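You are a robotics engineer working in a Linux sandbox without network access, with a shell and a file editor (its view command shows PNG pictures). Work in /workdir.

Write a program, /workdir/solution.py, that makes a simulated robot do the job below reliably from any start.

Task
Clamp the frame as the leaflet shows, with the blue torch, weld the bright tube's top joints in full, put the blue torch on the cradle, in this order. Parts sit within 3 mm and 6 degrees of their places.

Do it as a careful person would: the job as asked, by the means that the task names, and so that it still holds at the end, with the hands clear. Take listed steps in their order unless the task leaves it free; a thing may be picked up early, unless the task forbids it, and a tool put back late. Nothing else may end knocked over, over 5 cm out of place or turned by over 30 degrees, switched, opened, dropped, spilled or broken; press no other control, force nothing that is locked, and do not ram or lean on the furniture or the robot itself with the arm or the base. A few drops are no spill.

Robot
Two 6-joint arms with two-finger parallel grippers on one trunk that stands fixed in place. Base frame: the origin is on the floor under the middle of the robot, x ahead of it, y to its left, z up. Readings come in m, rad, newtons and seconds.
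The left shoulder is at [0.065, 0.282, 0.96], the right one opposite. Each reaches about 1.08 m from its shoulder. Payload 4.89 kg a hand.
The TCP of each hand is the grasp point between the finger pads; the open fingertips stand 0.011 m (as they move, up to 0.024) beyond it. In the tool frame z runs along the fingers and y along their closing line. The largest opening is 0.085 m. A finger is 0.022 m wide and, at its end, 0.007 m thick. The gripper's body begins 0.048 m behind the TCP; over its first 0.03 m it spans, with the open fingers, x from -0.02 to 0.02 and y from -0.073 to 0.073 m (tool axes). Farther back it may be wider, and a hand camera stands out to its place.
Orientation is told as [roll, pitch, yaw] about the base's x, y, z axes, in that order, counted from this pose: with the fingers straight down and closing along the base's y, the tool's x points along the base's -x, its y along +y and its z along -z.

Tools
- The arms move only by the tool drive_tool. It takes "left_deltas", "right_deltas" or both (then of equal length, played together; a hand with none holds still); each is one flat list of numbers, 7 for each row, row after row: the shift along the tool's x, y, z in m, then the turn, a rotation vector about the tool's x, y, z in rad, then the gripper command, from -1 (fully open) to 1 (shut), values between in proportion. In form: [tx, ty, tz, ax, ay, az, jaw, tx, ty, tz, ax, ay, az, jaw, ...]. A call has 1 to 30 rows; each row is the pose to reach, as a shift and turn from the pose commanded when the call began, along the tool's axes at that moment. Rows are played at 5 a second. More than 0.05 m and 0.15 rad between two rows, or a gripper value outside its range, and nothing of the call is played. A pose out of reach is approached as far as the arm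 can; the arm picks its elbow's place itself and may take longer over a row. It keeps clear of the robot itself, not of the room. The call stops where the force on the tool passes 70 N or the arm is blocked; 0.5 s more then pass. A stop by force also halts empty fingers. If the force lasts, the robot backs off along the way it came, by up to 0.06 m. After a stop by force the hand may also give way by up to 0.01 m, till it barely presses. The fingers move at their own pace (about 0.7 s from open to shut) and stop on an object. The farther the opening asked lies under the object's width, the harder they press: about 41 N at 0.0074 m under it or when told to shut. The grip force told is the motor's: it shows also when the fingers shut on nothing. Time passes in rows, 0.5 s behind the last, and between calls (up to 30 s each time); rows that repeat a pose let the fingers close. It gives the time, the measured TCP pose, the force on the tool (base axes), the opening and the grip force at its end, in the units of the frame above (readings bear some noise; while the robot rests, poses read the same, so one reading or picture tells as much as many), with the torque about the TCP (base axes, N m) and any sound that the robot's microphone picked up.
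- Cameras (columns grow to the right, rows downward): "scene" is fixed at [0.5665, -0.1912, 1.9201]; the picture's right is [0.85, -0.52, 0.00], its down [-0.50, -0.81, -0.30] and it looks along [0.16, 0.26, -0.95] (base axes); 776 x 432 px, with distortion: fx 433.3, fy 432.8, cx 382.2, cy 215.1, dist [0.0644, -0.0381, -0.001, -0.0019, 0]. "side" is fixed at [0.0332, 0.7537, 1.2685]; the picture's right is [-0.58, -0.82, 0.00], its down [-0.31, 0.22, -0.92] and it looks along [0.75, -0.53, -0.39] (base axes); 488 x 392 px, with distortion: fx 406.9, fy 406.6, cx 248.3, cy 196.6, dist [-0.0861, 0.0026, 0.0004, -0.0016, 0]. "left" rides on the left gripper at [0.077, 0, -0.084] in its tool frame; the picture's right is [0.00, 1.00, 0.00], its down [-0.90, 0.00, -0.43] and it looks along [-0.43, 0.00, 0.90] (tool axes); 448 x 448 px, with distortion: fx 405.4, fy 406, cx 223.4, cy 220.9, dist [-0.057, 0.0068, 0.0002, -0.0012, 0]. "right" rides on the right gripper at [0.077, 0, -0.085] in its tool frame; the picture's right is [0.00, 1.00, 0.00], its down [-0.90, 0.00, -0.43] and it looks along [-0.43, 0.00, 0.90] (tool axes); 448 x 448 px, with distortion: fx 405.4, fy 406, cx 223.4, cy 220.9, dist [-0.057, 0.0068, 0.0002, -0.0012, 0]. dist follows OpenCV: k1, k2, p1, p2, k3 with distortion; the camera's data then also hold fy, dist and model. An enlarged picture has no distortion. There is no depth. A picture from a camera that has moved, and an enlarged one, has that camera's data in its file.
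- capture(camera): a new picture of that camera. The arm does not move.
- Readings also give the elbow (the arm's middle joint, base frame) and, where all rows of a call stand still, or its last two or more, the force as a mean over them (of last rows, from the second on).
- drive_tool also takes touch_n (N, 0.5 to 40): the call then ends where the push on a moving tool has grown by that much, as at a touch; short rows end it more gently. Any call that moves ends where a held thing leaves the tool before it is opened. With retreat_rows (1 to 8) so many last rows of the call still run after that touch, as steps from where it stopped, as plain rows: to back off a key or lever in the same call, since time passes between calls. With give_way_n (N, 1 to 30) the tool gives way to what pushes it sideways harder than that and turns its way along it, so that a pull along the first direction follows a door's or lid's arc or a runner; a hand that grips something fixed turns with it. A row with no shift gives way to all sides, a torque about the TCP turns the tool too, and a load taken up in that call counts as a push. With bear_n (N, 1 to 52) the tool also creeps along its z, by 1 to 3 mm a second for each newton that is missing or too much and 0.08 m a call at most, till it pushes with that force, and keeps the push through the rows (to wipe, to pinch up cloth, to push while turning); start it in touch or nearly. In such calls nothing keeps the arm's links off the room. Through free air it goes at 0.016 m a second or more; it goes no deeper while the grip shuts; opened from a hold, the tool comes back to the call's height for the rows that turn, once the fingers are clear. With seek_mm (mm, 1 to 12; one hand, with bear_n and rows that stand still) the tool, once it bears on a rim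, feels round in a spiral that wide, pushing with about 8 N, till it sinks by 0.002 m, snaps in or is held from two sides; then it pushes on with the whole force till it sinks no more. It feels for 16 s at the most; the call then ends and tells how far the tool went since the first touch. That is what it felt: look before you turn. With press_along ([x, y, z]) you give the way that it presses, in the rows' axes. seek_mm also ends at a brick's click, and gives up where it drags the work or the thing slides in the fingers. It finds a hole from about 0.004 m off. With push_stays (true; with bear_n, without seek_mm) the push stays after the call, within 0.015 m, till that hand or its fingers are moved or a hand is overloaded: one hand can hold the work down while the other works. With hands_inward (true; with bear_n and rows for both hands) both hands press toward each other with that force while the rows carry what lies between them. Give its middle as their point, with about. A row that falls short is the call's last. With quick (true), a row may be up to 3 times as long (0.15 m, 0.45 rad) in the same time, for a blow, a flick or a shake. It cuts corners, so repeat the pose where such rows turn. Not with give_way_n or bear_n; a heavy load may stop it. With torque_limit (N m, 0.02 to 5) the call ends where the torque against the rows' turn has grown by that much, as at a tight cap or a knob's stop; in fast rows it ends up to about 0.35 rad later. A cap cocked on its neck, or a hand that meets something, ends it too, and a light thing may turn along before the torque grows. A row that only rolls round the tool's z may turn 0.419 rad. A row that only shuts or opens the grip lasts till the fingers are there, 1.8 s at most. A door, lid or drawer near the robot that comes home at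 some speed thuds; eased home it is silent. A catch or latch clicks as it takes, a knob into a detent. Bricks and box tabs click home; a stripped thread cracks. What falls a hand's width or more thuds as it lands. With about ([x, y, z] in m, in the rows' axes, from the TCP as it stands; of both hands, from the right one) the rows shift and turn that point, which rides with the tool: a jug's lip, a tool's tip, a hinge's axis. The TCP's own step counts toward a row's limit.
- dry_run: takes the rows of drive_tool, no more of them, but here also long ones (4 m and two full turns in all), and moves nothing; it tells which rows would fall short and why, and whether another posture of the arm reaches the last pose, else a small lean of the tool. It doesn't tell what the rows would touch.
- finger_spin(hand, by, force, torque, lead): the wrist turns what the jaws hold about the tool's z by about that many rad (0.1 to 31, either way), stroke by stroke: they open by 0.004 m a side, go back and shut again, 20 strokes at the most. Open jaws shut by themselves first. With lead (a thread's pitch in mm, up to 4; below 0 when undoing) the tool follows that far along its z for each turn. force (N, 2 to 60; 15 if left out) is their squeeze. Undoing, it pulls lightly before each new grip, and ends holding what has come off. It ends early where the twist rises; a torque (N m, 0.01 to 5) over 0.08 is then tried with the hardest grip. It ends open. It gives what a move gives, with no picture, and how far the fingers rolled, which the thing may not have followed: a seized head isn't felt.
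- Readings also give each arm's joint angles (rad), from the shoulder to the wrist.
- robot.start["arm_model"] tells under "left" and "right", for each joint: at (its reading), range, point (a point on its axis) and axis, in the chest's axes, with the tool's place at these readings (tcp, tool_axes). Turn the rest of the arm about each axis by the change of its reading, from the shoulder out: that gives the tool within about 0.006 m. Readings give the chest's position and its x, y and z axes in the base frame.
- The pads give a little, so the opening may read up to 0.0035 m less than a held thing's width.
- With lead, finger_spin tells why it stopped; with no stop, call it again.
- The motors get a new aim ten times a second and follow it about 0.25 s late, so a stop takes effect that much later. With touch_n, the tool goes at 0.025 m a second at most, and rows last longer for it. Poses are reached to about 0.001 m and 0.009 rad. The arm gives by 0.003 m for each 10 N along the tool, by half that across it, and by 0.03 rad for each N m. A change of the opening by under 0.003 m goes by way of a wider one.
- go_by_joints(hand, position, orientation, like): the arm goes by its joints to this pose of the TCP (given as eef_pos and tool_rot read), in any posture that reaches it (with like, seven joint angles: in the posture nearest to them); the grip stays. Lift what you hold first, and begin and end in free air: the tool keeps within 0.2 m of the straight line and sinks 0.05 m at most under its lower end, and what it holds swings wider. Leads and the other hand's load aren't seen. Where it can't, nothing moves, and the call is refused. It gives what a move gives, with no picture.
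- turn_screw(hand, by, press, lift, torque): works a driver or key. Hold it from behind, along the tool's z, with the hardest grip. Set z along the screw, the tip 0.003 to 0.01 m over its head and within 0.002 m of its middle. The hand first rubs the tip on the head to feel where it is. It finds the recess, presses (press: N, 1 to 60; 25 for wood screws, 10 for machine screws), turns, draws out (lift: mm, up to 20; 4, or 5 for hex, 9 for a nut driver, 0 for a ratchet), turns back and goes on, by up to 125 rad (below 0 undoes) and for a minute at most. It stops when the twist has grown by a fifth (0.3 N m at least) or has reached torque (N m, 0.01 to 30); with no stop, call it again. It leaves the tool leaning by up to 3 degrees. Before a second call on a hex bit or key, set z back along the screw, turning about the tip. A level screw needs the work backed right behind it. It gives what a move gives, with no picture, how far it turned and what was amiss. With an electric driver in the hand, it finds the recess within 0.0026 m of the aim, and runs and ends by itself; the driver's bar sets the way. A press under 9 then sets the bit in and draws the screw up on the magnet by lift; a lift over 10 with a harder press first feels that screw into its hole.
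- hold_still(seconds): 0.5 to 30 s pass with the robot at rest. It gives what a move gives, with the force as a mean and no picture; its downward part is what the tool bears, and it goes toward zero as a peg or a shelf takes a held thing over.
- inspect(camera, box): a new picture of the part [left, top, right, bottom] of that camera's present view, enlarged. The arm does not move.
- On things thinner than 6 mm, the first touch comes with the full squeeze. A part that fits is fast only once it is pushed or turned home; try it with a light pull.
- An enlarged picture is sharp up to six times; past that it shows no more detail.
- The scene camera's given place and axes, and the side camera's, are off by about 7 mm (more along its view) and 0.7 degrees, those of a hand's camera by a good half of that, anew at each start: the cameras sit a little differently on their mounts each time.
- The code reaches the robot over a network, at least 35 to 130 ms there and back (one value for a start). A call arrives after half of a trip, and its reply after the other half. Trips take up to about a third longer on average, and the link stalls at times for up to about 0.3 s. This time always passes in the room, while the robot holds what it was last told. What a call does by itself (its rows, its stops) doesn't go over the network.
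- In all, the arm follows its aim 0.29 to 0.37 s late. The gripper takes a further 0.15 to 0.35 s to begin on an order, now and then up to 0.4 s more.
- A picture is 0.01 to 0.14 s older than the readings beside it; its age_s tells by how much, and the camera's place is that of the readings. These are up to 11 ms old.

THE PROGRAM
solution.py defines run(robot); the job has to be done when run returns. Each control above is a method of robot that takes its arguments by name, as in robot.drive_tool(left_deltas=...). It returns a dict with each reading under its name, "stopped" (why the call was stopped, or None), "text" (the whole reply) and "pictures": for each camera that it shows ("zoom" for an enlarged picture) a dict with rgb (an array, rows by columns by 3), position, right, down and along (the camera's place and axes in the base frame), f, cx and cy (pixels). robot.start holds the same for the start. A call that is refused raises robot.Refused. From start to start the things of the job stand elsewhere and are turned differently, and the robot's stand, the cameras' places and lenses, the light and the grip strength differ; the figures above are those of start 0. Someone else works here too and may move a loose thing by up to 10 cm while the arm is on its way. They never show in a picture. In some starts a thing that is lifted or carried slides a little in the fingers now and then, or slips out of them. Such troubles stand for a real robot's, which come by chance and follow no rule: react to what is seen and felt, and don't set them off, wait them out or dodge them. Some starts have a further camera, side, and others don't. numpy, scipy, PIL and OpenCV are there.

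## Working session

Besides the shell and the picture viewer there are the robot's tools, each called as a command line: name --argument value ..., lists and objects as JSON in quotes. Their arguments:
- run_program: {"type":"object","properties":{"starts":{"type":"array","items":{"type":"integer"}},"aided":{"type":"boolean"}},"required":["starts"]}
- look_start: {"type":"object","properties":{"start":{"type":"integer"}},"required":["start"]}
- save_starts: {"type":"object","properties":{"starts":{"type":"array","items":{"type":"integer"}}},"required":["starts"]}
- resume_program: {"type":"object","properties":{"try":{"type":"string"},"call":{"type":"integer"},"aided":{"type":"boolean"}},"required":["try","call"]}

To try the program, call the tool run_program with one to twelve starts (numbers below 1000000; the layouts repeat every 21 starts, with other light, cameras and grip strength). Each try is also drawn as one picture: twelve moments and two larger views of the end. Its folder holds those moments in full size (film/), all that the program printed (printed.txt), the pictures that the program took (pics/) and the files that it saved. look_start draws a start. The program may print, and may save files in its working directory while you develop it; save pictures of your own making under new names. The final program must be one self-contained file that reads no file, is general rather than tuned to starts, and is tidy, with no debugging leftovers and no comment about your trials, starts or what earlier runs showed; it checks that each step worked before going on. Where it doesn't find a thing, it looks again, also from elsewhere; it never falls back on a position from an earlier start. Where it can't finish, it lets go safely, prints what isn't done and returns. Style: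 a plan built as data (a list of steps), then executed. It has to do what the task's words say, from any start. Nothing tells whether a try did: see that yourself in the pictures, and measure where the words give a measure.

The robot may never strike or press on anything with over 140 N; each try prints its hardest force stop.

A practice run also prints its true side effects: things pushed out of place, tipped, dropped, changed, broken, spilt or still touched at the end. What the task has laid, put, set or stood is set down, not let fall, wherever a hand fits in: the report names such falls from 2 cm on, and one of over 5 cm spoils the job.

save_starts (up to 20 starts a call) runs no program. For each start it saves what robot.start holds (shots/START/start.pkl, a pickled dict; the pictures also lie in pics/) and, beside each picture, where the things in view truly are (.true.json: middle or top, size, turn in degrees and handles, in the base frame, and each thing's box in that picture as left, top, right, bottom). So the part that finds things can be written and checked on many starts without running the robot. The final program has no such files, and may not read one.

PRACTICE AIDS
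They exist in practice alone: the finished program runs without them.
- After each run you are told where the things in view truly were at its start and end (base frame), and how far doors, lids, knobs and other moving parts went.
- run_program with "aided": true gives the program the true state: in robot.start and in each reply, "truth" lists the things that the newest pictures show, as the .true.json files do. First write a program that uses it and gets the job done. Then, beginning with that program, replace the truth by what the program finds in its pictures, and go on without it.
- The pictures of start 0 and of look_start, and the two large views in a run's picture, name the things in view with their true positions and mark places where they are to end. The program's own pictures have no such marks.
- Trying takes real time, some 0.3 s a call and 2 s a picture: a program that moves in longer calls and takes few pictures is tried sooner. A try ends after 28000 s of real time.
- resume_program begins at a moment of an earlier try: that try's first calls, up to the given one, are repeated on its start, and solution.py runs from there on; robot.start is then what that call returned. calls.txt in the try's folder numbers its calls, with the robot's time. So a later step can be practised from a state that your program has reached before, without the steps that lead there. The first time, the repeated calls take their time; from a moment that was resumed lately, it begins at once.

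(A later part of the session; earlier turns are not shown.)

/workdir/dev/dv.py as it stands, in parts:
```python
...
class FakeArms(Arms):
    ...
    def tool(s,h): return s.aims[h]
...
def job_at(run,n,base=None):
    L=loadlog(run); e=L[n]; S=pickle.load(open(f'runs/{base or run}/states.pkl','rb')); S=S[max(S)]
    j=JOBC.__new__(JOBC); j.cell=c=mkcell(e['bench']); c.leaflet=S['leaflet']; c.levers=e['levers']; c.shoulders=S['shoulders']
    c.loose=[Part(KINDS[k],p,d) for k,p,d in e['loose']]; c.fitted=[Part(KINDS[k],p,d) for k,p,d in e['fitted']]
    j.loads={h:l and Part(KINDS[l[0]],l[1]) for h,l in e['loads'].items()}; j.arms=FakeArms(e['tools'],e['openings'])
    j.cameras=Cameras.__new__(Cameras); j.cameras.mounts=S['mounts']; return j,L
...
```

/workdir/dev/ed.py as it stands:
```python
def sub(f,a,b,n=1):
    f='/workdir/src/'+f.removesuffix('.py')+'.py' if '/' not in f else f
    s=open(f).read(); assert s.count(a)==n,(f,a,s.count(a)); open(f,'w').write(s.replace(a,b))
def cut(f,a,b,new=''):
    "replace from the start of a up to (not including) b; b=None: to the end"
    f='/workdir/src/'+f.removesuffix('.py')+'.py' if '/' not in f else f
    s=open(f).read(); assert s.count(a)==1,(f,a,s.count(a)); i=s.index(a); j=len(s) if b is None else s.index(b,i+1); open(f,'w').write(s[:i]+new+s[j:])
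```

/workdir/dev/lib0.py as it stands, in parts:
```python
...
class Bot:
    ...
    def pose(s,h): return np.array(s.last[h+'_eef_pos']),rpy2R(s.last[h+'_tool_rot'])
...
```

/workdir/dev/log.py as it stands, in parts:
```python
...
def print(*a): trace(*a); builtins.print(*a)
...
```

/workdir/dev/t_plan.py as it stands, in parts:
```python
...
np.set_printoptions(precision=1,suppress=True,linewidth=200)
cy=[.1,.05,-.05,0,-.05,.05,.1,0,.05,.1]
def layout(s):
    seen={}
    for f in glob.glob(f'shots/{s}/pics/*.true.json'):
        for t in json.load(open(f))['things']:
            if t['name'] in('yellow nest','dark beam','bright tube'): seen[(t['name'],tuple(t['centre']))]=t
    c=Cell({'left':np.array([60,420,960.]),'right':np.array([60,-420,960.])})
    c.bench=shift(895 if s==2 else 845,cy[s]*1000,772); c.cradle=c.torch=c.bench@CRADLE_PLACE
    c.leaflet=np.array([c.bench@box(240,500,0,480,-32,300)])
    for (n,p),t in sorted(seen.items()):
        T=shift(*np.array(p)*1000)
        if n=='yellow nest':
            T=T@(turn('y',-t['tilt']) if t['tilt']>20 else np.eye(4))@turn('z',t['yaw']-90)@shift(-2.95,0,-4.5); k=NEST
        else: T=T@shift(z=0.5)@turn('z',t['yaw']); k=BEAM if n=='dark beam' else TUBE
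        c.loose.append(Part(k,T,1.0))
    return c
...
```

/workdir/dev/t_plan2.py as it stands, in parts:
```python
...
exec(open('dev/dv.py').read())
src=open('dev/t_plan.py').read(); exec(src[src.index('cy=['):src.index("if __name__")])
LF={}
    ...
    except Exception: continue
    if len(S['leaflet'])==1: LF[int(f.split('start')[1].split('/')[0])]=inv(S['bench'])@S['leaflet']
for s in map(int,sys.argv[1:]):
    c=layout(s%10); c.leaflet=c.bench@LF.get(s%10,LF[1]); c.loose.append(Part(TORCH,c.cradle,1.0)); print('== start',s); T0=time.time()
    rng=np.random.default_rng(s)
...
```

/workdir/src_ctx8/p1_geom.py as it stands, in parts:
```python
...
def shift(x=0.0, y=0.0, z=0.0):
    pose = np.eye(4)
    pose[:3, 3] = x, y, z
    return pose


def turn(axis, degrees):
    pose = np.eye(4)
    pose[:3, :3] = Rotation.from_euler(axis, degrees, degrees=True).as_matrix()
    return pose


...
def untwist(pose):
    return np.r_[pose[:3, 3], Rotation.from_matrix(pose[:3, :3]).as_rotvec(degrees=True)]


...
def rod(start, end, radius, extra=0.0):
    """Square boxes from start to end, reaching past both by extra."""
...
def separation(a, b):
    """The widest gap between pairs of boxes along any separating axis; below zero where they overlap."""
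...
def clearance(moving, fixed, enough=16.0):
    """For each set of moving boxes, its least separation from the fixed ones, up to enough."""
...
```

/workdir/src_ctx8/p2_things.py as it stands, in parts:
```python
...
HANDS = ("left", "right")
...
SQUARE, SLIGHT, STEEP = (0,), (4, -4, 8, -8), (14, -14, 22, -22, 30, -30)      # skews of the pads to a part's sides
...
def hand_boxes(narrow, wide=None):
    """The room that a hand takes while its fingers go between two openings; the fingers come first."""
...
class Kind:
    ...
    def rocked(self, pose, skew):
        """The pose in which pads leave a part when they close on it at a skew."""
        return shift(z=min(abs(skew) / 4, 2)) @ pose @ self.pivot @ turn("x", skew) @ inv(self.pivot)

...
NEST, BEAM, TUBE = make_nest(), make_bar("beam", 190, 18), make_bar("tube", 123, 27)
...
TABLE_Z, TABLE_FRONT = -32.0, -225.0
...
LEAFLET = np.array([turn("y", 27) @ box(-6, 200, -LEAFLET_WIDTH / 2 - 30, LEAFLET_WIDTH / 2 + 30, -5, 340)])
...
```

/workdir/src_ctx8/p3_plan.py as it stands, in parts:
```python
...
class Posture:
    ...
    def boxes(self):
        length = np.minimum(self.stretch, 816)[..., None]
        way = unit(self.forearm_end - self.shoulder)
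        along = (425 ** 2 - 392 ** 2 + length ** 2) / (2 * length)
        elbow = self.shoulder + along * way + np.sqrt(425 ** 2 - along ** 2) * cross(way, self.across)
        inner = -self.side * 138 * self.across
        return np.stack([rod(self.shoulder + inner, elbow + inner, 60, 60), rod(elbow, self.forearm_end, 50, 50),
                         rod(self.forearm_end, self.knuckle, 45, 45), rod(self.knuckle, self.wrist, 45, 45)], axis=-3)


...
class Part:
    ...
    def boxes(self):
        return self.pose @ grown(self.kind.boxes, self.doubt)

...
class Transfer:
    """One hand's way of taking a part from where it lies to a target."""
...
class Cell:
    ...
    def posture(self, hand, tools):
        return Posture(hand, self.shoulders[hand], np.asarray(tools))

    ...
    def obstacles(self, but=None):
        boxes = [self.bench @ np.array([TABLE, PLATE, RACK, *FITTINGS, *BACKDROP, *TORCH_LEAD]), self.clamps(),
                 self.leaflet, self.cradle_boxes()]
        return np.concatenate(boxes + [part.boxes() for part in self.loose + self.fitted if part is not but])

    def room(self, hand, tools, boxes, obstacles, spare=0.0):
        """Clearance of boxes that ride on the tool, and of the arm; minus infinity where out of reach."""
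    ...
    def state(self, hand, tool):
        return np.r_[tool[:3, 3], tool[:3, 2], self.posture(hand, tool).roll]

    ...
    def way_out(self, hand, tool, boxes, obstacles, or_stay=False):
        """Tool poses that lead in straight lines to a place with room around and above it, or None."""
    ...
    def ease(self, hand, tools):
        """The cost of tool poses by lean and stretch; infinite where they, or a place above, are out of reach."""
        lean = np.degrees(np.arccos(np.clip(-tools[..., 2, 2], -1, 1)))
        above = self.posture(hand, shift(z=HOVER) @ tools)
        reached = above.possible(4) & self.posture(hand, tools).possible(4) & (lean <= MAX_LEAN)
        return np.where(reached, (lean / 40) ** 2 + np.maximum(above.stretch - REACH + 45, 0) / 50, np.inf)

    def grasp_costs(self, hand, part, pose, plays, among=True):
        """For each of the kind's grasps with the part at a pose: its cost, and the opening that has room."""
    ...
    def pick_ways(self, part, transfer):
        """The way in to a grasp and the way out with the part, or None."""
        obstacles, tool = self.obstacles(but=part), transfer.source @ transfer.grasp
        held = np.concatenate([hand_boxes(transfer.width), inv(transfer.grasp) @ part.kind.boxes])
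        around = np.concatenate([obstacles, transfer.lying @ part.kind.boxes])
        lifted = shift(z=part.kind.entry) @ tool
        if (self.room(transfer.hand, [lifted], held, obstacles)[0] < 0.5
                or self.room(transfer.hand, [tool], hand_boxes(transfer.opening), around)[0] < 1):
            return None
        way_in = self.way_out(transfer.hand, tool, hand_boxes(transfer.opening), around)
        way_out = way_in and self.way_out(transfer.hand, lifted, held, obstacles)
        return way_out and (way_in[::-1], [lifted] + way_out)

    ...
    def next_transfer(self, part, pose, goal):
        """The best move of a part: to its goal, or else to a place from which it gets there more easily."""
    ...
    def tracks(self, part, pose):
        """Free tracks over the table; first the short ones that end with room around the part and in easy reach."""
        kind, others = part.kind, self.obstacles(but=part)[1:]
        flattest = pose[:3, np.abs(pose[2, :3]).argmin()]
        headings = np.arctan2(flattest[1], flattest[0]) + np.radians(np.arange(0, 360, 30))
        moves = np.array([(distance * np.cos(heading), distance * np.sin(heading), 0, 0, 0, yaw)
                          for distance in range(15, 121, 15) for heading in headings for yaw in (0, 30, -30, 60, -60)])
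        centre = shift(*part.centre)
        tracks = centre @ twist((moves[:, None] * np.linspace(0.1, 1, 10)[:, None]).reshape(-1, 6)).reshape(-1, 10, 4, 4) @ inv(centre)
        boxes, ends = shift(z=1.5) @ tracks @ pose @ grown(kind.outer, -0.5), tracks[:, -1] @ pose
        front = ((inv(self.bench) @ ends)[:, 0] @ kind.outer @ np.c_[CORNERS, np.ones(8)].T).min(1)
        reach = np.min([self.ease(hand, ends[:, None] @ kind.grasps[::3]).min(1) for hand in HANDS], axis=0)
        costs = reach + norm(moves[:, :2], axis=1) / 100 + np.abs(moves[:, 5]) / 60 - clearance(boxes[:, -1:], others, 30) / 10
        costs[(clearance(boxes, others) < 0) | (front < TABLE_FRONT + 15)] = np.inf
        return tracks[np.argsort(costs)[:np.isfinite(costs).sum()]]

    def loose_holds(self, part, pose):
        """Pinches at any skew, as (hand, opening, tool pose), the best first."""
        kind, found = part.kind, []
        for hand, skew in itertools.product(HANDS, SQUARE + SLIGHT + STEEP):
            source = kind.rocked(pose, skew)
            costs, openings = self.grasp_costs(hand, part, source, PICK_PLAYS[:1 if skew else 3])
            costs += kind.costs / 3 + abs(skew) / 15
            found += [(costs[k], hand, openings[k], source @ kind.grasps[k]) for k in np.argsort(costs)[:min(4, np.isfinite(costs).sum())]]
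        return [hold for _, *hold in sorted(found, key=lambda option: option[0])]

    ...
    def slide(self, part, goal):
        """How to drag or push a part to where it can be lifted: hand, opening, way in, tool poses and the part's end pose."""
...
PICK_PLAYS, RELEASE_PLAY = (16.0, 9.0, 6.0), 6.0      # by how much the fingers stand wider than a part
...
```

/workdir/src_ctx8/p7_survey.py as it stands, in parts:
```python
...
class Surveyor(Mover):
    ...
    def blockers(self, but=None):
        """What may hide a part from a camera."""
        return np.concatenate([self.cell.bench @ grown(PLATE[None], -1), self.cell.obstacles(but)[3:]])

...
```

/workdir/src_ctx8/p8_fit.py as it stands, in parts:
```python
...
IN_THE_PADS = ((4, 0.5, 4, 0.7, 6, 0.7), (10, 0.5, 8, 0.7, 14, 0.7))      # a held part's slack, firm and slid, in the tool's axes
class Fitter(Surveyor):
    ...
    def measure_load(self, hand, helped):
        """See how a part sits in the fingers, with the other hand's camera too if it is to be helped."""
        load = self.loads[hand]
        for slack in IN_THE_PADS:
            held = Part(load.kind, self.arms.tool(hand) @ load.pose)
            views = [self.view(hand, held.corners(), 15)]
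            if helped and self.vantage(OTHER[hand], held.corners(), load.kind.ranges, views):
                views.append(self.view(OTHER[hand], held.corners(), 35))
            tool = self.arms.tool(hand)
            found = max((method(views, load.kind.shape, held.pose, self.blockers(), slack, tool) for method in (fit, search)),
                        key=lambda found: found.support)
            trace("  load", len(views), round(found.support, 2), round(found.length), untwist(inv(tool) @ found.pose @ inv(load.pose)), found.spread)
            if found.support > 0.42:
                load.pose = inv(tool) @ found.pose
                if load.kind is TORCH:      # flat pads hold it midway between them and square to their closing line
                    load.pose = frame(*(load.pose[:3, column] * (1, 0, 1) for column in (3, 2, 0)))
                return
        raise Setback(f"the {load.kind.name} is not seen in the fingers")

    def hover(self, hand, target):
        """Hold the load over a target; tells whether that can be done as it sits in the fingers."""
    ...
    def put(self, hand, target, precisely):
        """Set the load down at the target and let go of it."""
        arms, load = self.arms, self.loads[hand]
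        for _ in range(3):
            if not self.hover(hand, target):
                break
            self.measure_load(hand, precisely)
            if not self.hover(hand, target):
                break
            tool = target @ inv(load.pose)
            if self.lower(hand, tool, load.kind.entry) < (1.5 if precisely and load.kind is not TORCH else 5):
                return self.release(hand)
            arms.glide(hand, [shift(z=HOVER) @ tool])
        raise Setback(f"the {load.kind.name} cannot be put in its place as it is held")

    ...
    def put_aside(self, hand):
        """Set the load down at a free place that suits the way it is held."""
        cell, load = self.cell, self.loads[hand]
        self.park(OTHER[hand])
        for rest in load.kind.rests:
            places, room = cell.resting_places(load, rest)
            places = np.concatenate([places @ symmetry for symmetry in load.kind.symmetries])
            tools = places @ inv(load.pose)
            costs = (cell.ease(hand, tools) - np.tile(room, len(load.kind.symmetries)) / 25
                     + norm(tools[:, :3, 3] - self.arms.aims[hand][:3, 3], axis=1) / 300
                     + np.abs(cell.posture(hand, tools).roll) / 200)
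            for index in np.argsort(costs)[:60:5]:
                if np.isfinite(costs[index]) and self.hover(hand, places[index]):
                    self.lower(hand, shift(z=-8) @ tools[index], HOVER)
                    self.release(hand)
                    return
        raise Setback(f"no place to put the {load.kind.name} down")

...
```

View /workdir/m1.png

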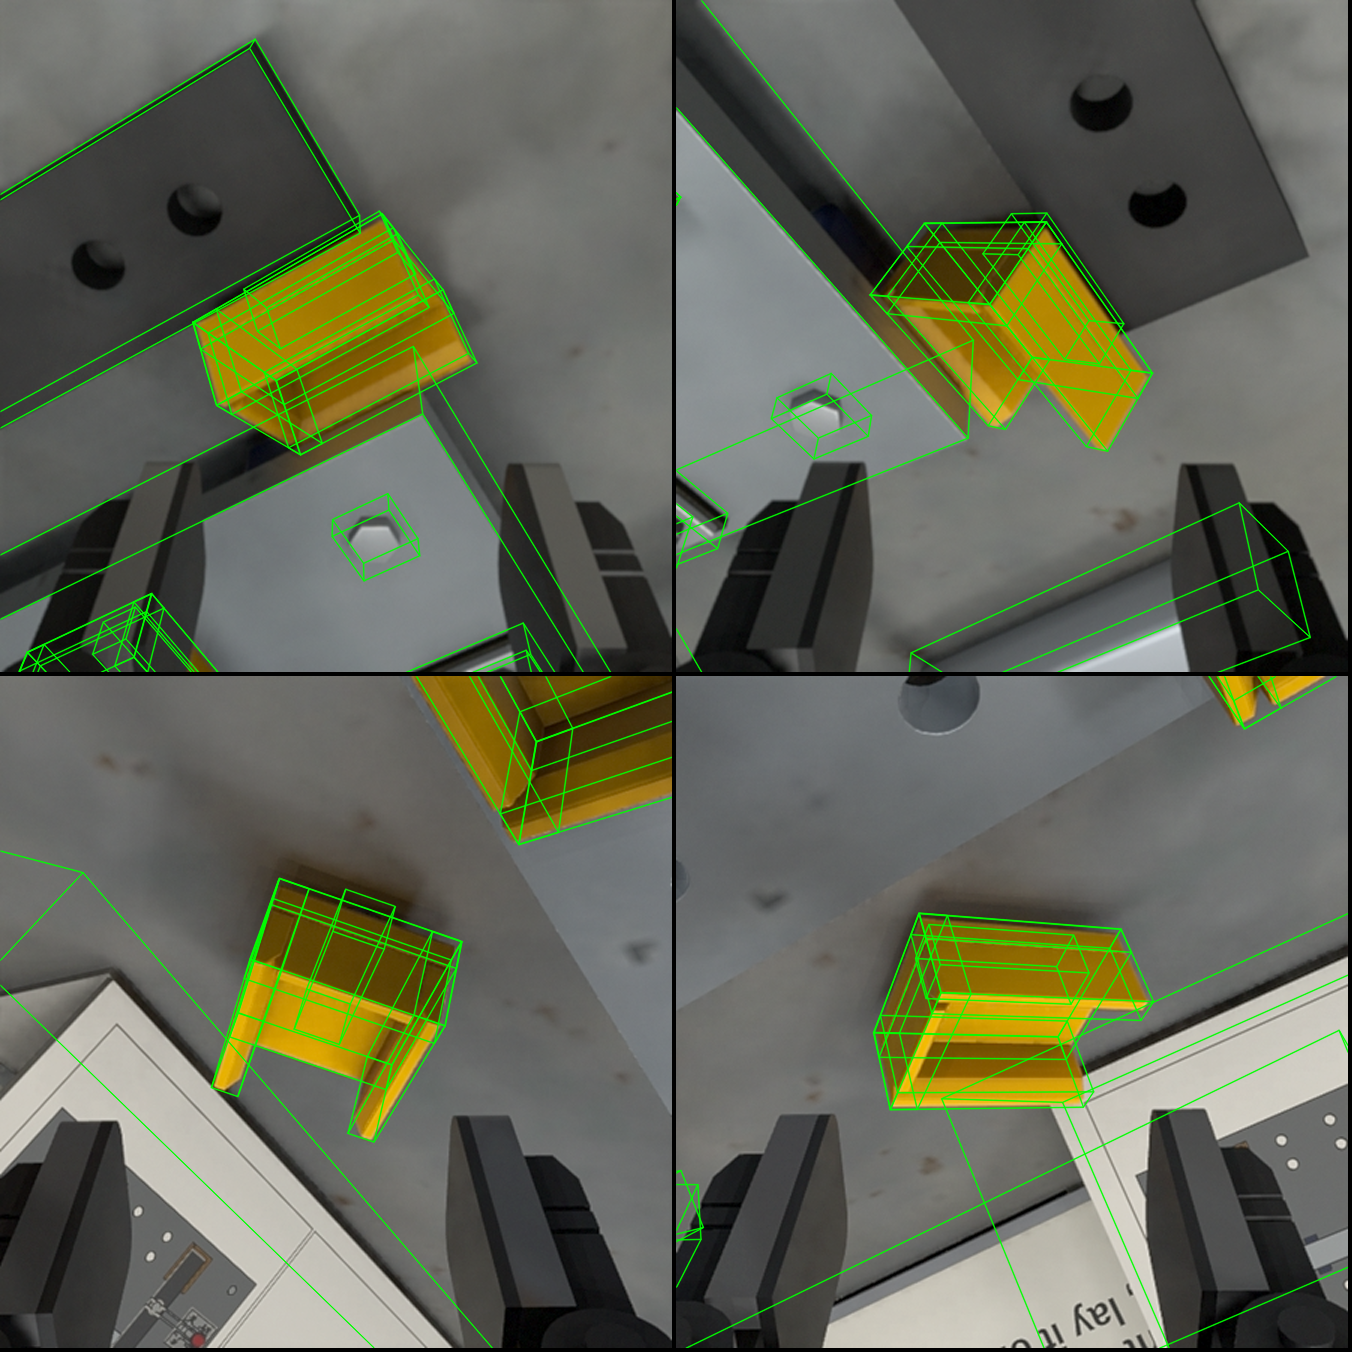

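```bash
cd /workdir && cat > dev/t_x.py <<'E'
exec(open('dev/dv.py').read())
for s in (10,19):
    j,L=job_at(f'026_start{s}',-1); c=j.cell; B=inv(c.bench)
    part=[p for p in c.loose if p.kind is NEST][0]; P=B@part.pose
    print('==',s,P[:3,3],'z',P[:3,2]*100,'x',P[:3,0]*100,'self clearance',clearance(part.boxes()[None],c.obstacles(part)[1:]), untwist(B@c.leaflet[0]@inv(LEAFLET[0])))
    for hand in HANDS:
        for skew in SQUARE+SLIGHT+STEEP:
            src=NEST.rocked(part.pose,skew); ease=c.ease(hand,src@NEST.grasps)
            costs,op=c.grasp_costs(hand,part,src,PICK_PLAYS)
            ok=np.nonzero(np.isfinite(costs))[0]
            ways=[bool(c.pick_ways(part,Transfer(0,hand,NEST.grasps[k],NEST.widths[k],op[k],part.pose,src,src))) for k in ok[np.argsort(costs[ok])][:10]]
            print(hand,skew,np.isfinite(ease).sum(),len(ok),sorted({(float(NEST.widths[k]),float(op[k])) for k in ok}),sum(ways))
    print('tracks',len(c.tracks(part,part.pose)),'holds',len(c.loose_holds(part,part.pose)))
E
timeout 500 python3 dev/t_x.py
```

```text
== 10 [-135.4  162.3  -21.6] z [59.   1.9 80.7] x [   2.1 -100.     0.8] self clearance [-4.3] [333. 246. -32.   0.   0. -11.]
left 0 518 14 [(45.5, 61.5)] 0
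left 4 520 16 [(45.5, 61.5)] 0
left -4 520 16 [(45.5, 61.5)] 0
left 8 512 16 [(45.5, 61.5)] 0
left -8 438 16 [(45.5, 61.5)] 0
left 14 548 18 [(36.2, 45.2), (45.5, 61.5)] 0
left -14 282 22 [(20.0, 26.0), (20.0, 29.0), (45.5, 61.5)] 0
left 22 586 39 [(5.0, 15.0), (36.2, 52.2), (45.5, 61.5)] 0
left -22 58 28 [(20.0, 29.0), (20.0, 36.0), (45.5, 61.5)] 0
left 30 562 38 [(5.0, 15.0), (36.2, 52.2), (45.5, 61.5)] 0
left -30 34 26 [(20.0, 36.0), (45.5, 61.5)] 0
right 0 70 20 [(45.5, 61.5)] 0
right 4 76 20 [(45.5, 61.5)] 0
right -4 64 20 [(45.5, 61.5)] 0
right 8 92 24 [(45.5, 61.5)] 0
right -8 32 20 [(45.5, 61.5)] 0
right 14 140 20 [(45.5, 61.5)] 0
right -14 32 26 [(20.0, 26.0), (20.0, 29.0), (45.5, 61.5)] 0
right 22 182 22 [(5.0, 15.0), (45.5, 61.5)] 0
right -22 34 34 [(20.0, 29.0), (20.0, 36.0), (45.5, 61.5)] 0
right 30 218 24 [(5.0, 15.0), (45.5, 61.5)] 0
right -30 30 30 [(20.0, 36.0), (45.5, 61.5)] 0
tracks 0 holds 88
== 19 [173.1  -3.1 -21.2] z [ -0.3   0.2 100. ] x [-74.  -67.3  -0.1] self clearance [16.] [247. 194. -32.   0.   0.  -5.]
left 0 10 0 [] 0
left 4 8 0 [] 0
left -4 8 0 [] 0
left 8 8 0 [] 0
left -8 8 0 [] 0
left 14 8 0 [] 0
left -14 8 0 [] 0
left 22 8 0 [] 0
left -22 8 0 [] 0
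left 30 62 0 [] 0
left -30 20 0 [] 0
right 0 118 0 [] 0
right 4 130 0 [] 0
right -4 110 0 [] 0
right 8 134 0 [] 0
right -8 104 0 [] 0
right 14 142 0 [] 0
right -14 74 0 [] 0
right 22 106 0 [] 0
right -22 34 0 [] 0
right 30 110 0 [] 0
right -30 9 0 [] 0
tracks 212 holds 0
```

```bash
cd /workdir && cat > dev/t_x.py <<'E'
exec(open('dev/dv.py').read())
j,L=job_at(f'026_start19',-1); c=j.cell; B=inv(c.bench)
part=[p for p in c.loose if p.kind is NEST][0]; obs=c.obstacles(part)
for hand in HANDS:
  for skew in (0,8,-8,22):
    src=NEST.rocked(part.pose,skew); tools=src@NEST.grasps; ease=c.ease(hand,tools); out=[]
    for k in np.nonzero(np.isfinite(ease))[0]:
        w=NEST.widths[k]; bx=np.concatenate([tools[k]@hand_boxes(w,w+min(6,w+5)),c.posture(hand,tools[k]).boxes()])
        d=separation(np.repeat(bx,len(obs),0),np.tile(obs,(len(bx),1,1))).reshape(len(bx),-1); i=np.unravel_index(d.argmin(),d.shape)
        out.append((d.min(),w,i[0],(B@obs[i[1]])[:3,3],(B@tools[k])[:3,3],tools[k][:3,2]*100,c.posture(hand,tools[k]).stretch,c.posture(hand,tools[k]).roll))
    for o in sorted(out,key=lambda o:-o[0])[:5]: print(hand,skew,*[round(float(x),1) if np.ndim(x)==0 else x for x in o])
E
timeout 500 python3 dev/t_x.py
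```

```text
left 0 -43.1 45.5 18.0 [-28.  119.  104.4] [163.3   3.2  -0.9] [ 43.6 -47.6 -76.4] 804.5 29.5
left 0 -43.1 45.5 18.0 [-28.  119.  104.4] [163.3   3.2  -0.9] [ 43.6 -47.6 -76.4] 804.5 -150.5
left 0 -48.8 45.5 17.0 [-28.  228.9  69.5] [163.7   2.8  -5.3] [ 51.9 -56.7 -64. ] 793.8 26.3
left 0 -48.8 45.5 17.0 [-28.  228.9  69.5] [163.7   2.8  -5.3] [ 51.9 -56.7 -64. ] 793.8 -153.7
left 0 -51.0 45.5 17.0 [-28.  228.9  69.5] [161.9   4.8  -3. ] [ 51.9 -56.7 -64. ] 791.1 26.4
left 8 -42.3 45.5 17.0 [-28.  228.9  69.5] [162.4   4.2  -0.5] [ 50.4 -55.  -66.6] 793.0 27.2
left 8 -42.3 45.5 17.0 [-28.  228.9  69.5] [162.4   4.2  -0.5] [ 50.4 -55.  -66.6] 793.0 -152.8
left 8 -44.7 45.5 17.0 [-28.  228.9  69.5] [164.2   2.3  -2.9] [ 50.4 -55.  -66.6] 795.6 27.1
left 8 -44.7 45.5 17.0 [-28.  228.9  69.5] [164.2   2.3  -2.9] [ 50.4 -55.  -66.6] 795.6 -152.9
left 8 -67.3 45.5 18.0 [-28.  173.8  46.4] [161.2   5.5  -3. ] [ 57.4 -62.7 -52.7] 789.0 22.9
left -8 -47.2 45.5 18.0 [-28.  119.  104.4] [162.7   3.8   0.8] [ 45.4 -49.5 -74.1] 800.4 29.0
left -8 -47.2 45.5 18.0 [-28.  119.  104.4] [162.7   3.8   0.8] [ 45.4 -49.5 -74.1] 800.4 -151.0
left -8 -49.3 45.5 18.0 [-28.  119.  104.4] [164.3   2.1  -1.8] [ 45.4 -49.5 -74.1] 802.7 28.9
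left -8 -49.3 45.5 18.0 [-28.  119.  104.4] [164.3   2.1  -1.8] [ 45.4 -49.5 -74.1] 802.7 -151.1
left -8 -52.5 45.5 18.0 [-28.  173.8  46.4] [163.2   3.3  -3.6] [ 53.4 -58.3 -61.3] 791.9 25.6
left 22 -47.8 45.5 18.0 [-28.  119.  104.4] [163.7   2.7   1. ] [ 45.4 -49.5 -74.1] 801.7 29.0
left 22 -47.8 45.5 18.0 [-28.  119.  104.4] [163.7   2.7   1. ] [ 45.4 -49.5 -74.1] 801.7 -151.0
left 22 -48.2 45.5 18.0 [-28.  119.  104.4] [165.3   1.   -1.6] [ 45.4 -49.5 -74.1] 804.1 28.9
left 22 -48.2 45.5 18.0 [-28.  119.  104.4] [165.3   1.   -1.6] [ 45.4 -49.5 -74.1] 804.1 -151.1
left 22 -52.3 45.5 17.0 [-28.  228.9  69.5] [162.4   4.2  -1.3] [ 53.4 -58.3 -61.3] 790.5 25.6
right 0 -1.0 36.2 18.0 [ -28.  -120.9   87.5] [148.6 -25.3  11.4] [ 37.2  33.6 -86.5] 800.7 152.8
right 0 -1.0 36.2 18.0 [ -28.  -120.9   87.5] [148.6 -25.3  11.4] [ 37.2  33.6 -86.5] 800.7 -27.2
right 0 -4.0 36.2 18.0 [ -28.  -120.9   87.5] [149.7 -24.3   8.8] [ 37.2  33.6 -86.5] 802.2 152.9
right 0 -4.0 36.2 18.0 [ -28.  -120.9   87.5] [149.7 -24.3   8.8] [ 37.2  33.6 -86.5] 802.2 -27.1
right 0 -6.9 36.2 18.0 [ -28.  -120.9   87.5] [150.8 -23.3   6.2] [ 37.2  33.6 -86.5] 803.7 152.9
right 8 -1.7 36.2 18.0 [ -28.  -120.9   87.5] [146.4 -23.   13.2] [ 45.3  24.7 -85.7] 792.1 151.1
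right 8 -1.7 36.2 18.0 [ -28.  -120.9   87.5] [146.4 -23.   13.2] [ 45.3  24.7 -85.7] 792.1 -28.9
right 8 -4.7 36.2 18.0 [ -28.  -120.9   87.5] [147.8 -22.3  10.6] [ 45.3  24.7 -85.7] 793.7 151.1
right 8 -4.7 36.2 18.0 [ -28.  -120.9   87.5] [147.8 -22.3  10.6] [ 45.3  24.7 -85.7] 793.7 -28.9
right 8 -4.9 36.2 18.0 [ -28.  -120.9   87.5] [151.6 -18.3  13.2] [ 45.3  24.7 -85.7] 798.8 151.3
right -8 -23.7 36.2 18.0 [ -28.  -119.   104.4] [147.7 -29.9  10.6] [ 40.5  51.1 -75.8] 783.0 157.1
right -8 -23.7 36.2 18.0 [ -28.  -119.   104.4] [147.7 -29.9  10.6] [ 40.5  51.1 -75.8] 783.0 -22.9
right -8 -26.5 36.2 18.0 [ -28.  -119.   104.4] [148.9 -28.4   8.4] [ 40.5  51.1 -75.8] 784.8 157.1
right -8 -26.5 36.2 18.0 [ -28.  -119.   104.4] [148.9 -28.4   8.4] [ 40.5  51.1 -75.8] 784.8 -22.9
right -8 -27.0 36.2 18.0 [ -28.  -119.   104.4] [152.9 -25.2  10.6] [ 40.5  51.1 -75.8] 789.5 157.3
right 22 -22.2 36.2 17.0 [ -28.  -120.9   87.5] [155.4  -7.6  11.8] [ 59.1   9.6 -80.1] 798.1 147.3
right 22 -22.2 36.2 17.0 [ -28.  -120.9   87.5] [155.4  -7.6  11.8] [ 59.1   9.6 -80.1] 798.1 -32.7
right 22 -22.2 36.2 17.0 [ -28.  -120.9   87.5] [148.  -14.4  11.8] [ 59.1   9.6 -80.1] 788.4 147.1
right 22 -22.2 36.2 17.0 [ -28.  -120.9   87.5] [148.  -14.4  11.8] [ 59.1   9.6 -80.1] 788.4 -32.9
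right 22 -22.2 36.2 17.0 [ -28.  -120.9   87.5] [142.8 -19.1  11.8] [ 59.1   9.6 -80.1] 781.6 146.9
```

```bash
cd /workdir && python3 - <<'E'
exec(open('dev/ed.py').read())
sub('p3_plan','''                         rod(self.forearm_end, self.knuckle, 45, 45), rod(self.knuckle, self.wrist, 45, 45)], axis=-3)''',
'''                         rod(self.forearm_end, self.knuckle, 43, 25), rod(self.knuckle, self.wrist, 43, 25),
                         rod(self.forearm_end, self.knuckle, 27, 55), rod(self.knuckle, self.wrist, 27, 55)], axis=-3)''')
cut('p3_plan','''        lifted = shift(z=part.kind.entry) @ tool
''','''        way_in = self.way_out(transfer.hand, tool, hand_boxes(transfer.opening), around)''','''        lifts = np.array([shift(z=times * part.kind.entry) @ tool for times in range(4)])
        rooms = self.room(transfer.hand, lifts, held, obstacles[1:])
        lifted = next((lifts[k] for k in (1, 2, 3) if rooms[k] > 0.5 and rooms[:k].min() > rooms[0] - 0.5), None)
        if lifted is None or self.room(transfer.hand, [tool], hand_boxes(transfer.opening), around)[0] < 1:
            return None
''')
sub('p3_plan','''        """The way in to a grasp and the way out with the part, or None."""''','''        """The way in to a grasp and the way out with the part, or None; out of a tight slot it comes straight up."""''')
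sub('p3_plan','''        costs[(clearance(boxes, others) < 0) | (front < TABLE_FRONT + 15)] = np.inf
''','''        tightest = min(clearance((pose @ kind.outer)[None, None], others)[0], 0)
        costs[(clearance(boxes, others) < tightest) | (front < TABLE_FRONT + 15)] = np.inf
''')
cut('p3_plan','''        for hand, skew in itertools.product(HANDS, SQUARE + SLIGHT + STEEP):
            source = kind.rocked(pose, skew)
''','''            found += [(costs[k], hand, openings[k]''','''        askew = [(skew, 0) for skew in SQUARE + SLIGHT + STEEP] + [(0, yaw) for yaw in (10, -10, 20, -20)]
        for hand, (skew, yaw) in itertools.product(HANDS, askew):
            source = kind.rocked(pose, skew) @ turn("z", yaw)
            costs, openings = self.grasp_costs(hand, part, source, PICK_PLAYS[:1 if skew or yaw else 3])
            costs += kind.costs / 3 + abs(skew + yaw) / 15
''')
sub('p8_fit','''            found = max((method(views, load.kind.shape, held.pose, self.blockers(), slack, tool) for method in (fit, search)),
                        key=lambda found: found.support)
''','''            near, far = (method(views, load.kind.shape, held.pose, self.blockers(), slack, tool) for method in (fit, search))
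            found = far if far.support > near.support + 0.05 else near
''')
sub('p8_fit','self.measure_load(hand, precisely)','self.measure_load(hand, precisely or load.kind is not NEST)')
sub('p8_fit','''                if np.isfinite(costs[index]) and self.hover(hand, places[index]):''','''                if np.isfinite(costs[index]) and self.hover(hand, shift(z=8) @ places[index]):''')
E
cat > dev/t_x.py <<'E'
exec(open('dev/dv.py').read())
for s in (10,19):
    j,L=job_at(f'026_start{s}',-1); c=j.cell; B=inv(c.bench)
    part=[p for p in c.loose if p.kind is NEST][0]; goal=c.bench@shift(-75,-75)@turn('z',180); t0=time.time()
    t=c.next_transfer(part,part.pose,goal); print(s,t and (t.hand,t.final,t.cost,t.width,t.opening,untwist(t.grasp),untwist(B@t.target)),time.time()-t0)
    sl=c.slide(part,goal); print('slide',sl and (sl[0],sl[1],untwist(B@sl[4]),c.state(sl[0],sl[2][-1])),round(time.time()-t0,1))
j,L=job_at('026_start20',82); e=L[82]; tool=e['tools']['left']; load=j.loads['left']
for m in (fit,search):
    f=m([e['view']],BEAM.shape,tool@load.pose,j.blockers(),IN_THE_PADS[0],tool); print(f.support,untwist(inv(tool)@f.pose@inv(load.pose)))
E
timeout 500 python3 dev/t_x.py
```

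```text
10 ('left', False, np.float64(3.587863342208338), np.float64(45.5), np.float64(61.5), array([   3. ,   -7. ,   19.1, -110.4,  110.4,   29.6]), array([-150., -240.,  -21.,   -0.,   -0., -120.])) 6.784928798675537
slide ('left', np.float64(36.0), array([-136.6,  222.3,  -21.6,  -28.9,   27.6,  -85.7]), array([701.3, 259.4, 792.2,   0.4,   0. ,  -0.9, -93.9])) 16.1
19 ('right', True, np.float64(5.78940647527077), np.float64(36.2), np.float64(52.2), array([  33.1,    0. ,   32.7, -173.9,   -0. ,   46.6]), array([-75., -75.,   0.,   0.,   0., 180.])) 2.3346638679504395
slide ('right', np.float64(52.2), array([ 168.6,  -17.4,  -21.2,    0.2,   -0.2, -137.7]), array([993.5, -25. , 783. ,   0.4,   0.3,  -0.9, 152.8])) 6.4
0.8306862726094518 [ 0.4 -0.1 -0.9 -0.  -0.6  0. ]
0.8924506254445873 [-2.2 -0.3 -5.7 -0.1 -4.7  0.2]
```

```bash
cd /workdir && python3 - <<'E'
exec(open('dev/ed.py').read())
sub('p8_fit','found = far if far.support > near.support + 0.05 else near','found = far if far.support > near.support + (0.03 if views[1:] else 0.12) else near')
sub('dev/t_plan.py','cy=[.1,.05,-.05,0,-.05,.05,.1,0,.05,.1]','cy=[.1,.05,-.05,0,-.05,.05,.1,0,.05,.1,.1,0,0,0,.1,0,-.05,0,.05,0,-.05]')
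sub('dev/t_plan.py','895 if s==2 else','895 if s in (2,18) else')
sub('dev/t_plan2.py',"c=layout(s%10); c.leaflet=c.bench@LF.get(s%10,LF[1])","c=layout(s%21); c.leaflet=c.bench@LF[s%21]")
sub('dev/t_plan2.py',"LF[int(f.split('start')[1].split('/')[0])]","LF[int(f.split('start')[1].split('/')[0])%21]")
sub('dev/t_plan2.py',"print('== start',s)","print('== start',s,'layout',s%21,len(c.loose))")
E
(timeout 560 python3 dev/t_plan2.py 10 11 12 13 14 15 > /tmp/a.txt 2>&1 &  timeout 560 python3 dev/t_plan2.py 16 17 18 19 20 > /tmp/b.txt 2>&1; wait); cat /tmp/a.txt /tmp/b.txt | cut -c1-170
```

```text
== start 10 layout 10 8
nest [147.  133.  -10.5] -> [-75. -75.   0.] left final skew 8 cost 6.7 w 5/15 10.1s
   time 20
== start 11 layout 11 8
nest [-46.  237.  -10.5] -> [-14.   0.  11.] left STAGE skew 4 cost 3.4 w 36/52 8.8s
nest [   5.  -245.   -10.5] -> [-150. -280.  -21.] right STAGE skew 0 cost 3.5 w 46/62 15.4s
beam [105.  241.  -19.5] -> [-14.    0.   12.5] left STAGE skew 0 cost 0.3 w 25/41 4.4s
   time 36
== start 12 layout 12 8
beam [ 61.  192.  -19.5] -> [ 50.  320.  -19.5] left STAGE skew 0 cost 8.3 w 25/41 6.0s
   time 17
== start 13 layout 13 8
beam [ 55.  282.  -19.5] -> [-14.    0.   12.5] left STAGE skew 0 cost 0.6 w 25/41 6.4s
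   time 16
== start 14 layout 14 8
   time 7
== start 15 layout 15 8
beam NONE [202.  158.  -19.5   0.    0.  -88. ] slide ('left', np.float64(41.0), array([170.2, 208.9, -19.5,   0. ,   0. , -58. ]), array([1036.1,  184.3,  779.3,    0.4,
   time 17
== start 16 layout 16 8
   time 13
== start 17 layout 17 8
nest [-152.  -208.   -10.5] -> [-150. -240.  -21.] right STAGE skew 0 cost 0.4 w 36/52 3.9s
   time 15
== start 18 layout 18 8
   time 11
== start 19 layout 19 8
nest [176.  218.  -10.5] -> [100. 240. -21.] left STAGE skew 0 cost 4.2 w 46/62 3.0s
   time 15
== start 20 layout 20 8
nest [ -96.  -242.   -10.5] -> [ 75. -75.   0.] right final skew 8 cost 5.7 w 5/15 12.8s
nest [174.  -49.  -10.5] -> [-14.   0.  11.] right STAGE skew 14 cost 7.3 w 5/15 2.8s
beam [ 93.  238.  -19.5] -> [-14.    0.   12.5] left STAGE skew 0 cost 0.4 w 25/41 6.3s
   time 29
```

```bash
cd /workdir && (OMP_NUM_THREADS=1 nohup timeout 3000 python3 -u dev/t_plan2.py $(seq 100 141) > /tmp/a.txt 2>&1 &) ; (OMP_NUM_THREADS=1 nohup timeout 3000 python3 -u dev/t_plan2.py $(seq 142 183) > /tmp/b.txt 2>&1 &) ; sleep 5; cat dev/t_beads.py; grep -h "  check \|== [5-9]" runs/026_start1[1-4]/trace.txt | cut -c1-120 | head -60
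```

```text
"usage: t_beads.py runprefix [skip] [count]: last bead view of each joint in each start"
exec(open('dev/dv.py').read())
import re
ims=[]
dirs=sorted(glob.glob(f'runs/{sys.argv[1]}_start*'),key=lambda d:int(d.split('start')[1]))
a=int(sys.argv[2]) if len(sys.argv)>2 else 0; b=int(sys.argv[3]) if len(sys.argv)>3 else 99
for d in dirs[a:a+b]:
    try: T=open(d+'/trace.txt').read()
    except FileNotFoundError: continue
    last={int(s):int(n) for s,n in re.findall(r'^  bead (-?1) .* (\d+)$',T,re.M)}
    if not last: continue
    L=pickle.load(open(d+'/log.pkl','rb'))
    for side in (1,-1):
        if side not in last: ims.append(np.zeros((192,384,3),np.uint8)); continue
        e=L[last[side]]; e['rgb']=cv2.imdecode(e['rgb'],1); v=View(e,e['pose'],e['body'])
        ch=Chart([v],e['bench']@shift(TUBE_X,side*JOINT_Y,TOP_FACE_Z+.5),(-24,24),(-12,12),0.125)
        im=big(ch.image,1,.8)
        for x in (-12.5,12.5): cv2.line(im,(int(192+8*x),5),(int(192+8*x),45),(0,0,255))
        cv2.line(im,(0,96),(30,96),(0,0,255)); cv2.line(im,(354,96),(384,96),(0,0,255))
        cv2.putText(im,f"{d.split('_')[1]} {last[side]} side {side}",(4,186),0,.45,(0,255,255),1); ims.append(im)
cv2.imwrite('m1.png',grid(ims,4))
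  check 0.82 1000 [-0.06 -0.33 -0.32 -0.34  0.36  0.26]
  check 0.82 981 [ 0.28 -0.46 -0.64 -0.31 -0.05  0.12]
  check 0.81 1013 [ 0.12  0.3  -0.57 -0.15  0.15  0.07]
  check 0.85 968 [ 0.07  0.42  0.05  0.07 -0.05 -0.01]
== 5 lay the right beam in its nests   call 199 view 72 t 492 real 913
  check 0.75 649 [   0.04    0.37    0.21    0.04    0.38 -179.87]
== 6 lay the left beam in its nests   call 254 view 89 t 622 real 1119
  check 0.79 689 [   0.31   -0.05   -0.42    0.72    0.15 -179.95]
== 7 lay the bright tube in its saddles   call 284 view 99 t 689 real 1238
  check 0.8 506 [ 0.04  0.03  0.04  0.1  -0.12 -0.19]
== 8 check the frame   call 314 view 109 t 753 real 1341
== 9 shut the right clamp   call 320 view 112 t 766 real 1359
  check 0.85 974 [-0.11  0.21 -0.31 -0.09  0.19  0.04]
  check 0.84 1007 [-0.16 -0.29 -0.58 -0.08 -0.07  0.13]
  check 0.9 623 [ 0.15  0.14 -0.28 -0.12 -0.21 -0.11]
  check 0.8 1013 [-0.01  0.15 -0.03 -0.01 -0.2   0.06]
== 5 lay the right beam in its nests   call 140 view 54 t 340 real 646
  check 0.79 600 [ -0.1   -0.32   0.11  -0.87   0.03 179.96]
== 6 lay the left beam in its nests   call 198 view 72 t 471 real 864
  check 0.81 669 [-0.16 -0.04 -0.26 -0.12  0.31  0.05]
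== 7 lay the bright tube in its saddles   call 251 view 89 t 587 real 1059
  check 0.75 605 [ 0.45  0.01  1.1   0.04 -0.95  0.3 ]
== 8 check the frame   call 280 view 99 t 652 real 1175
== 9 shut the right clamp   call 286 view 102 t 666 real 1195
  check 0.84 981 [-0.17  0.02 -0.55 -0.28 -0.06  0.04]
  check 0.81 994 [ 0.22  0.3   0.48  0.07  0.29 -0.11]
  check 0.83 623 [ 0.08  0.36 -0.71 -0.05 -0.45 -0.26]
  check 0.86 1043 [-0.2  -0.18 -0.    0.14 -0.01  0.06]
== 5 lay the right beam in its nests   call 203 view 70 t 498 real 909
  check 0.76 640 [  -0.43    0.02   -0.03   -0.25    0.1  -179.78]
== 6 lay the left beam in its nests   call 258 view 87 t 632 real 1126
  check 0.86 732 [ 0.53 -0.08 -0.74 -0.24  0.06 -0.04]
== 7 lay the bright tube in its saddles   call 287 view 97 t 695 real 1233
  check 0.75 602 [-0.22 -0.25  0.55 -0.15  0.05 -0.21]
== 8 check the frame   call 316 view 107 t 758 real 1331
== 9 shut the right clamp   call 329 view 115 t 785 real 1374
  check 0.82 1045 [ 0.12  0.13 -0.37  0.12 -0.33  0.03]
  check 0.78 981 [ 0.1   0.7  -0.21  0.1  -0.03  0.06]
  check 0.81 981 [ 0.32  0.26  0.11 -0.07 -0.21  0.1 ]
  check 0.84 1065 [ 0.07 -0.02 -0.06 -0.21 -0.24 -0.06]
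== 5 lay the right beam in its nests   call 148 view 59 t 340 real 652
  check 0.75 594 [ 0.    0.17 -0.05 -0.15  0.53 -0.11]
== 6 lay the left beam in its nests   call 177 view 69 t 405 real 759
  check 0.79 640 [-0.19 -0.2  -0.26 -0.1   0.35 -0.04]
== 7 lay the bright tube in its saddles   call 207 view 79 t 470 real 860
  check 0.81 555 [ 0.41 -0.47 -0.78 -0.05  0.16  0.07]
== 8 check the frame   call 236 view 89 t 530 real 956
== 9 shut the right clamp   call 241 view 92 t 542 real 977
```

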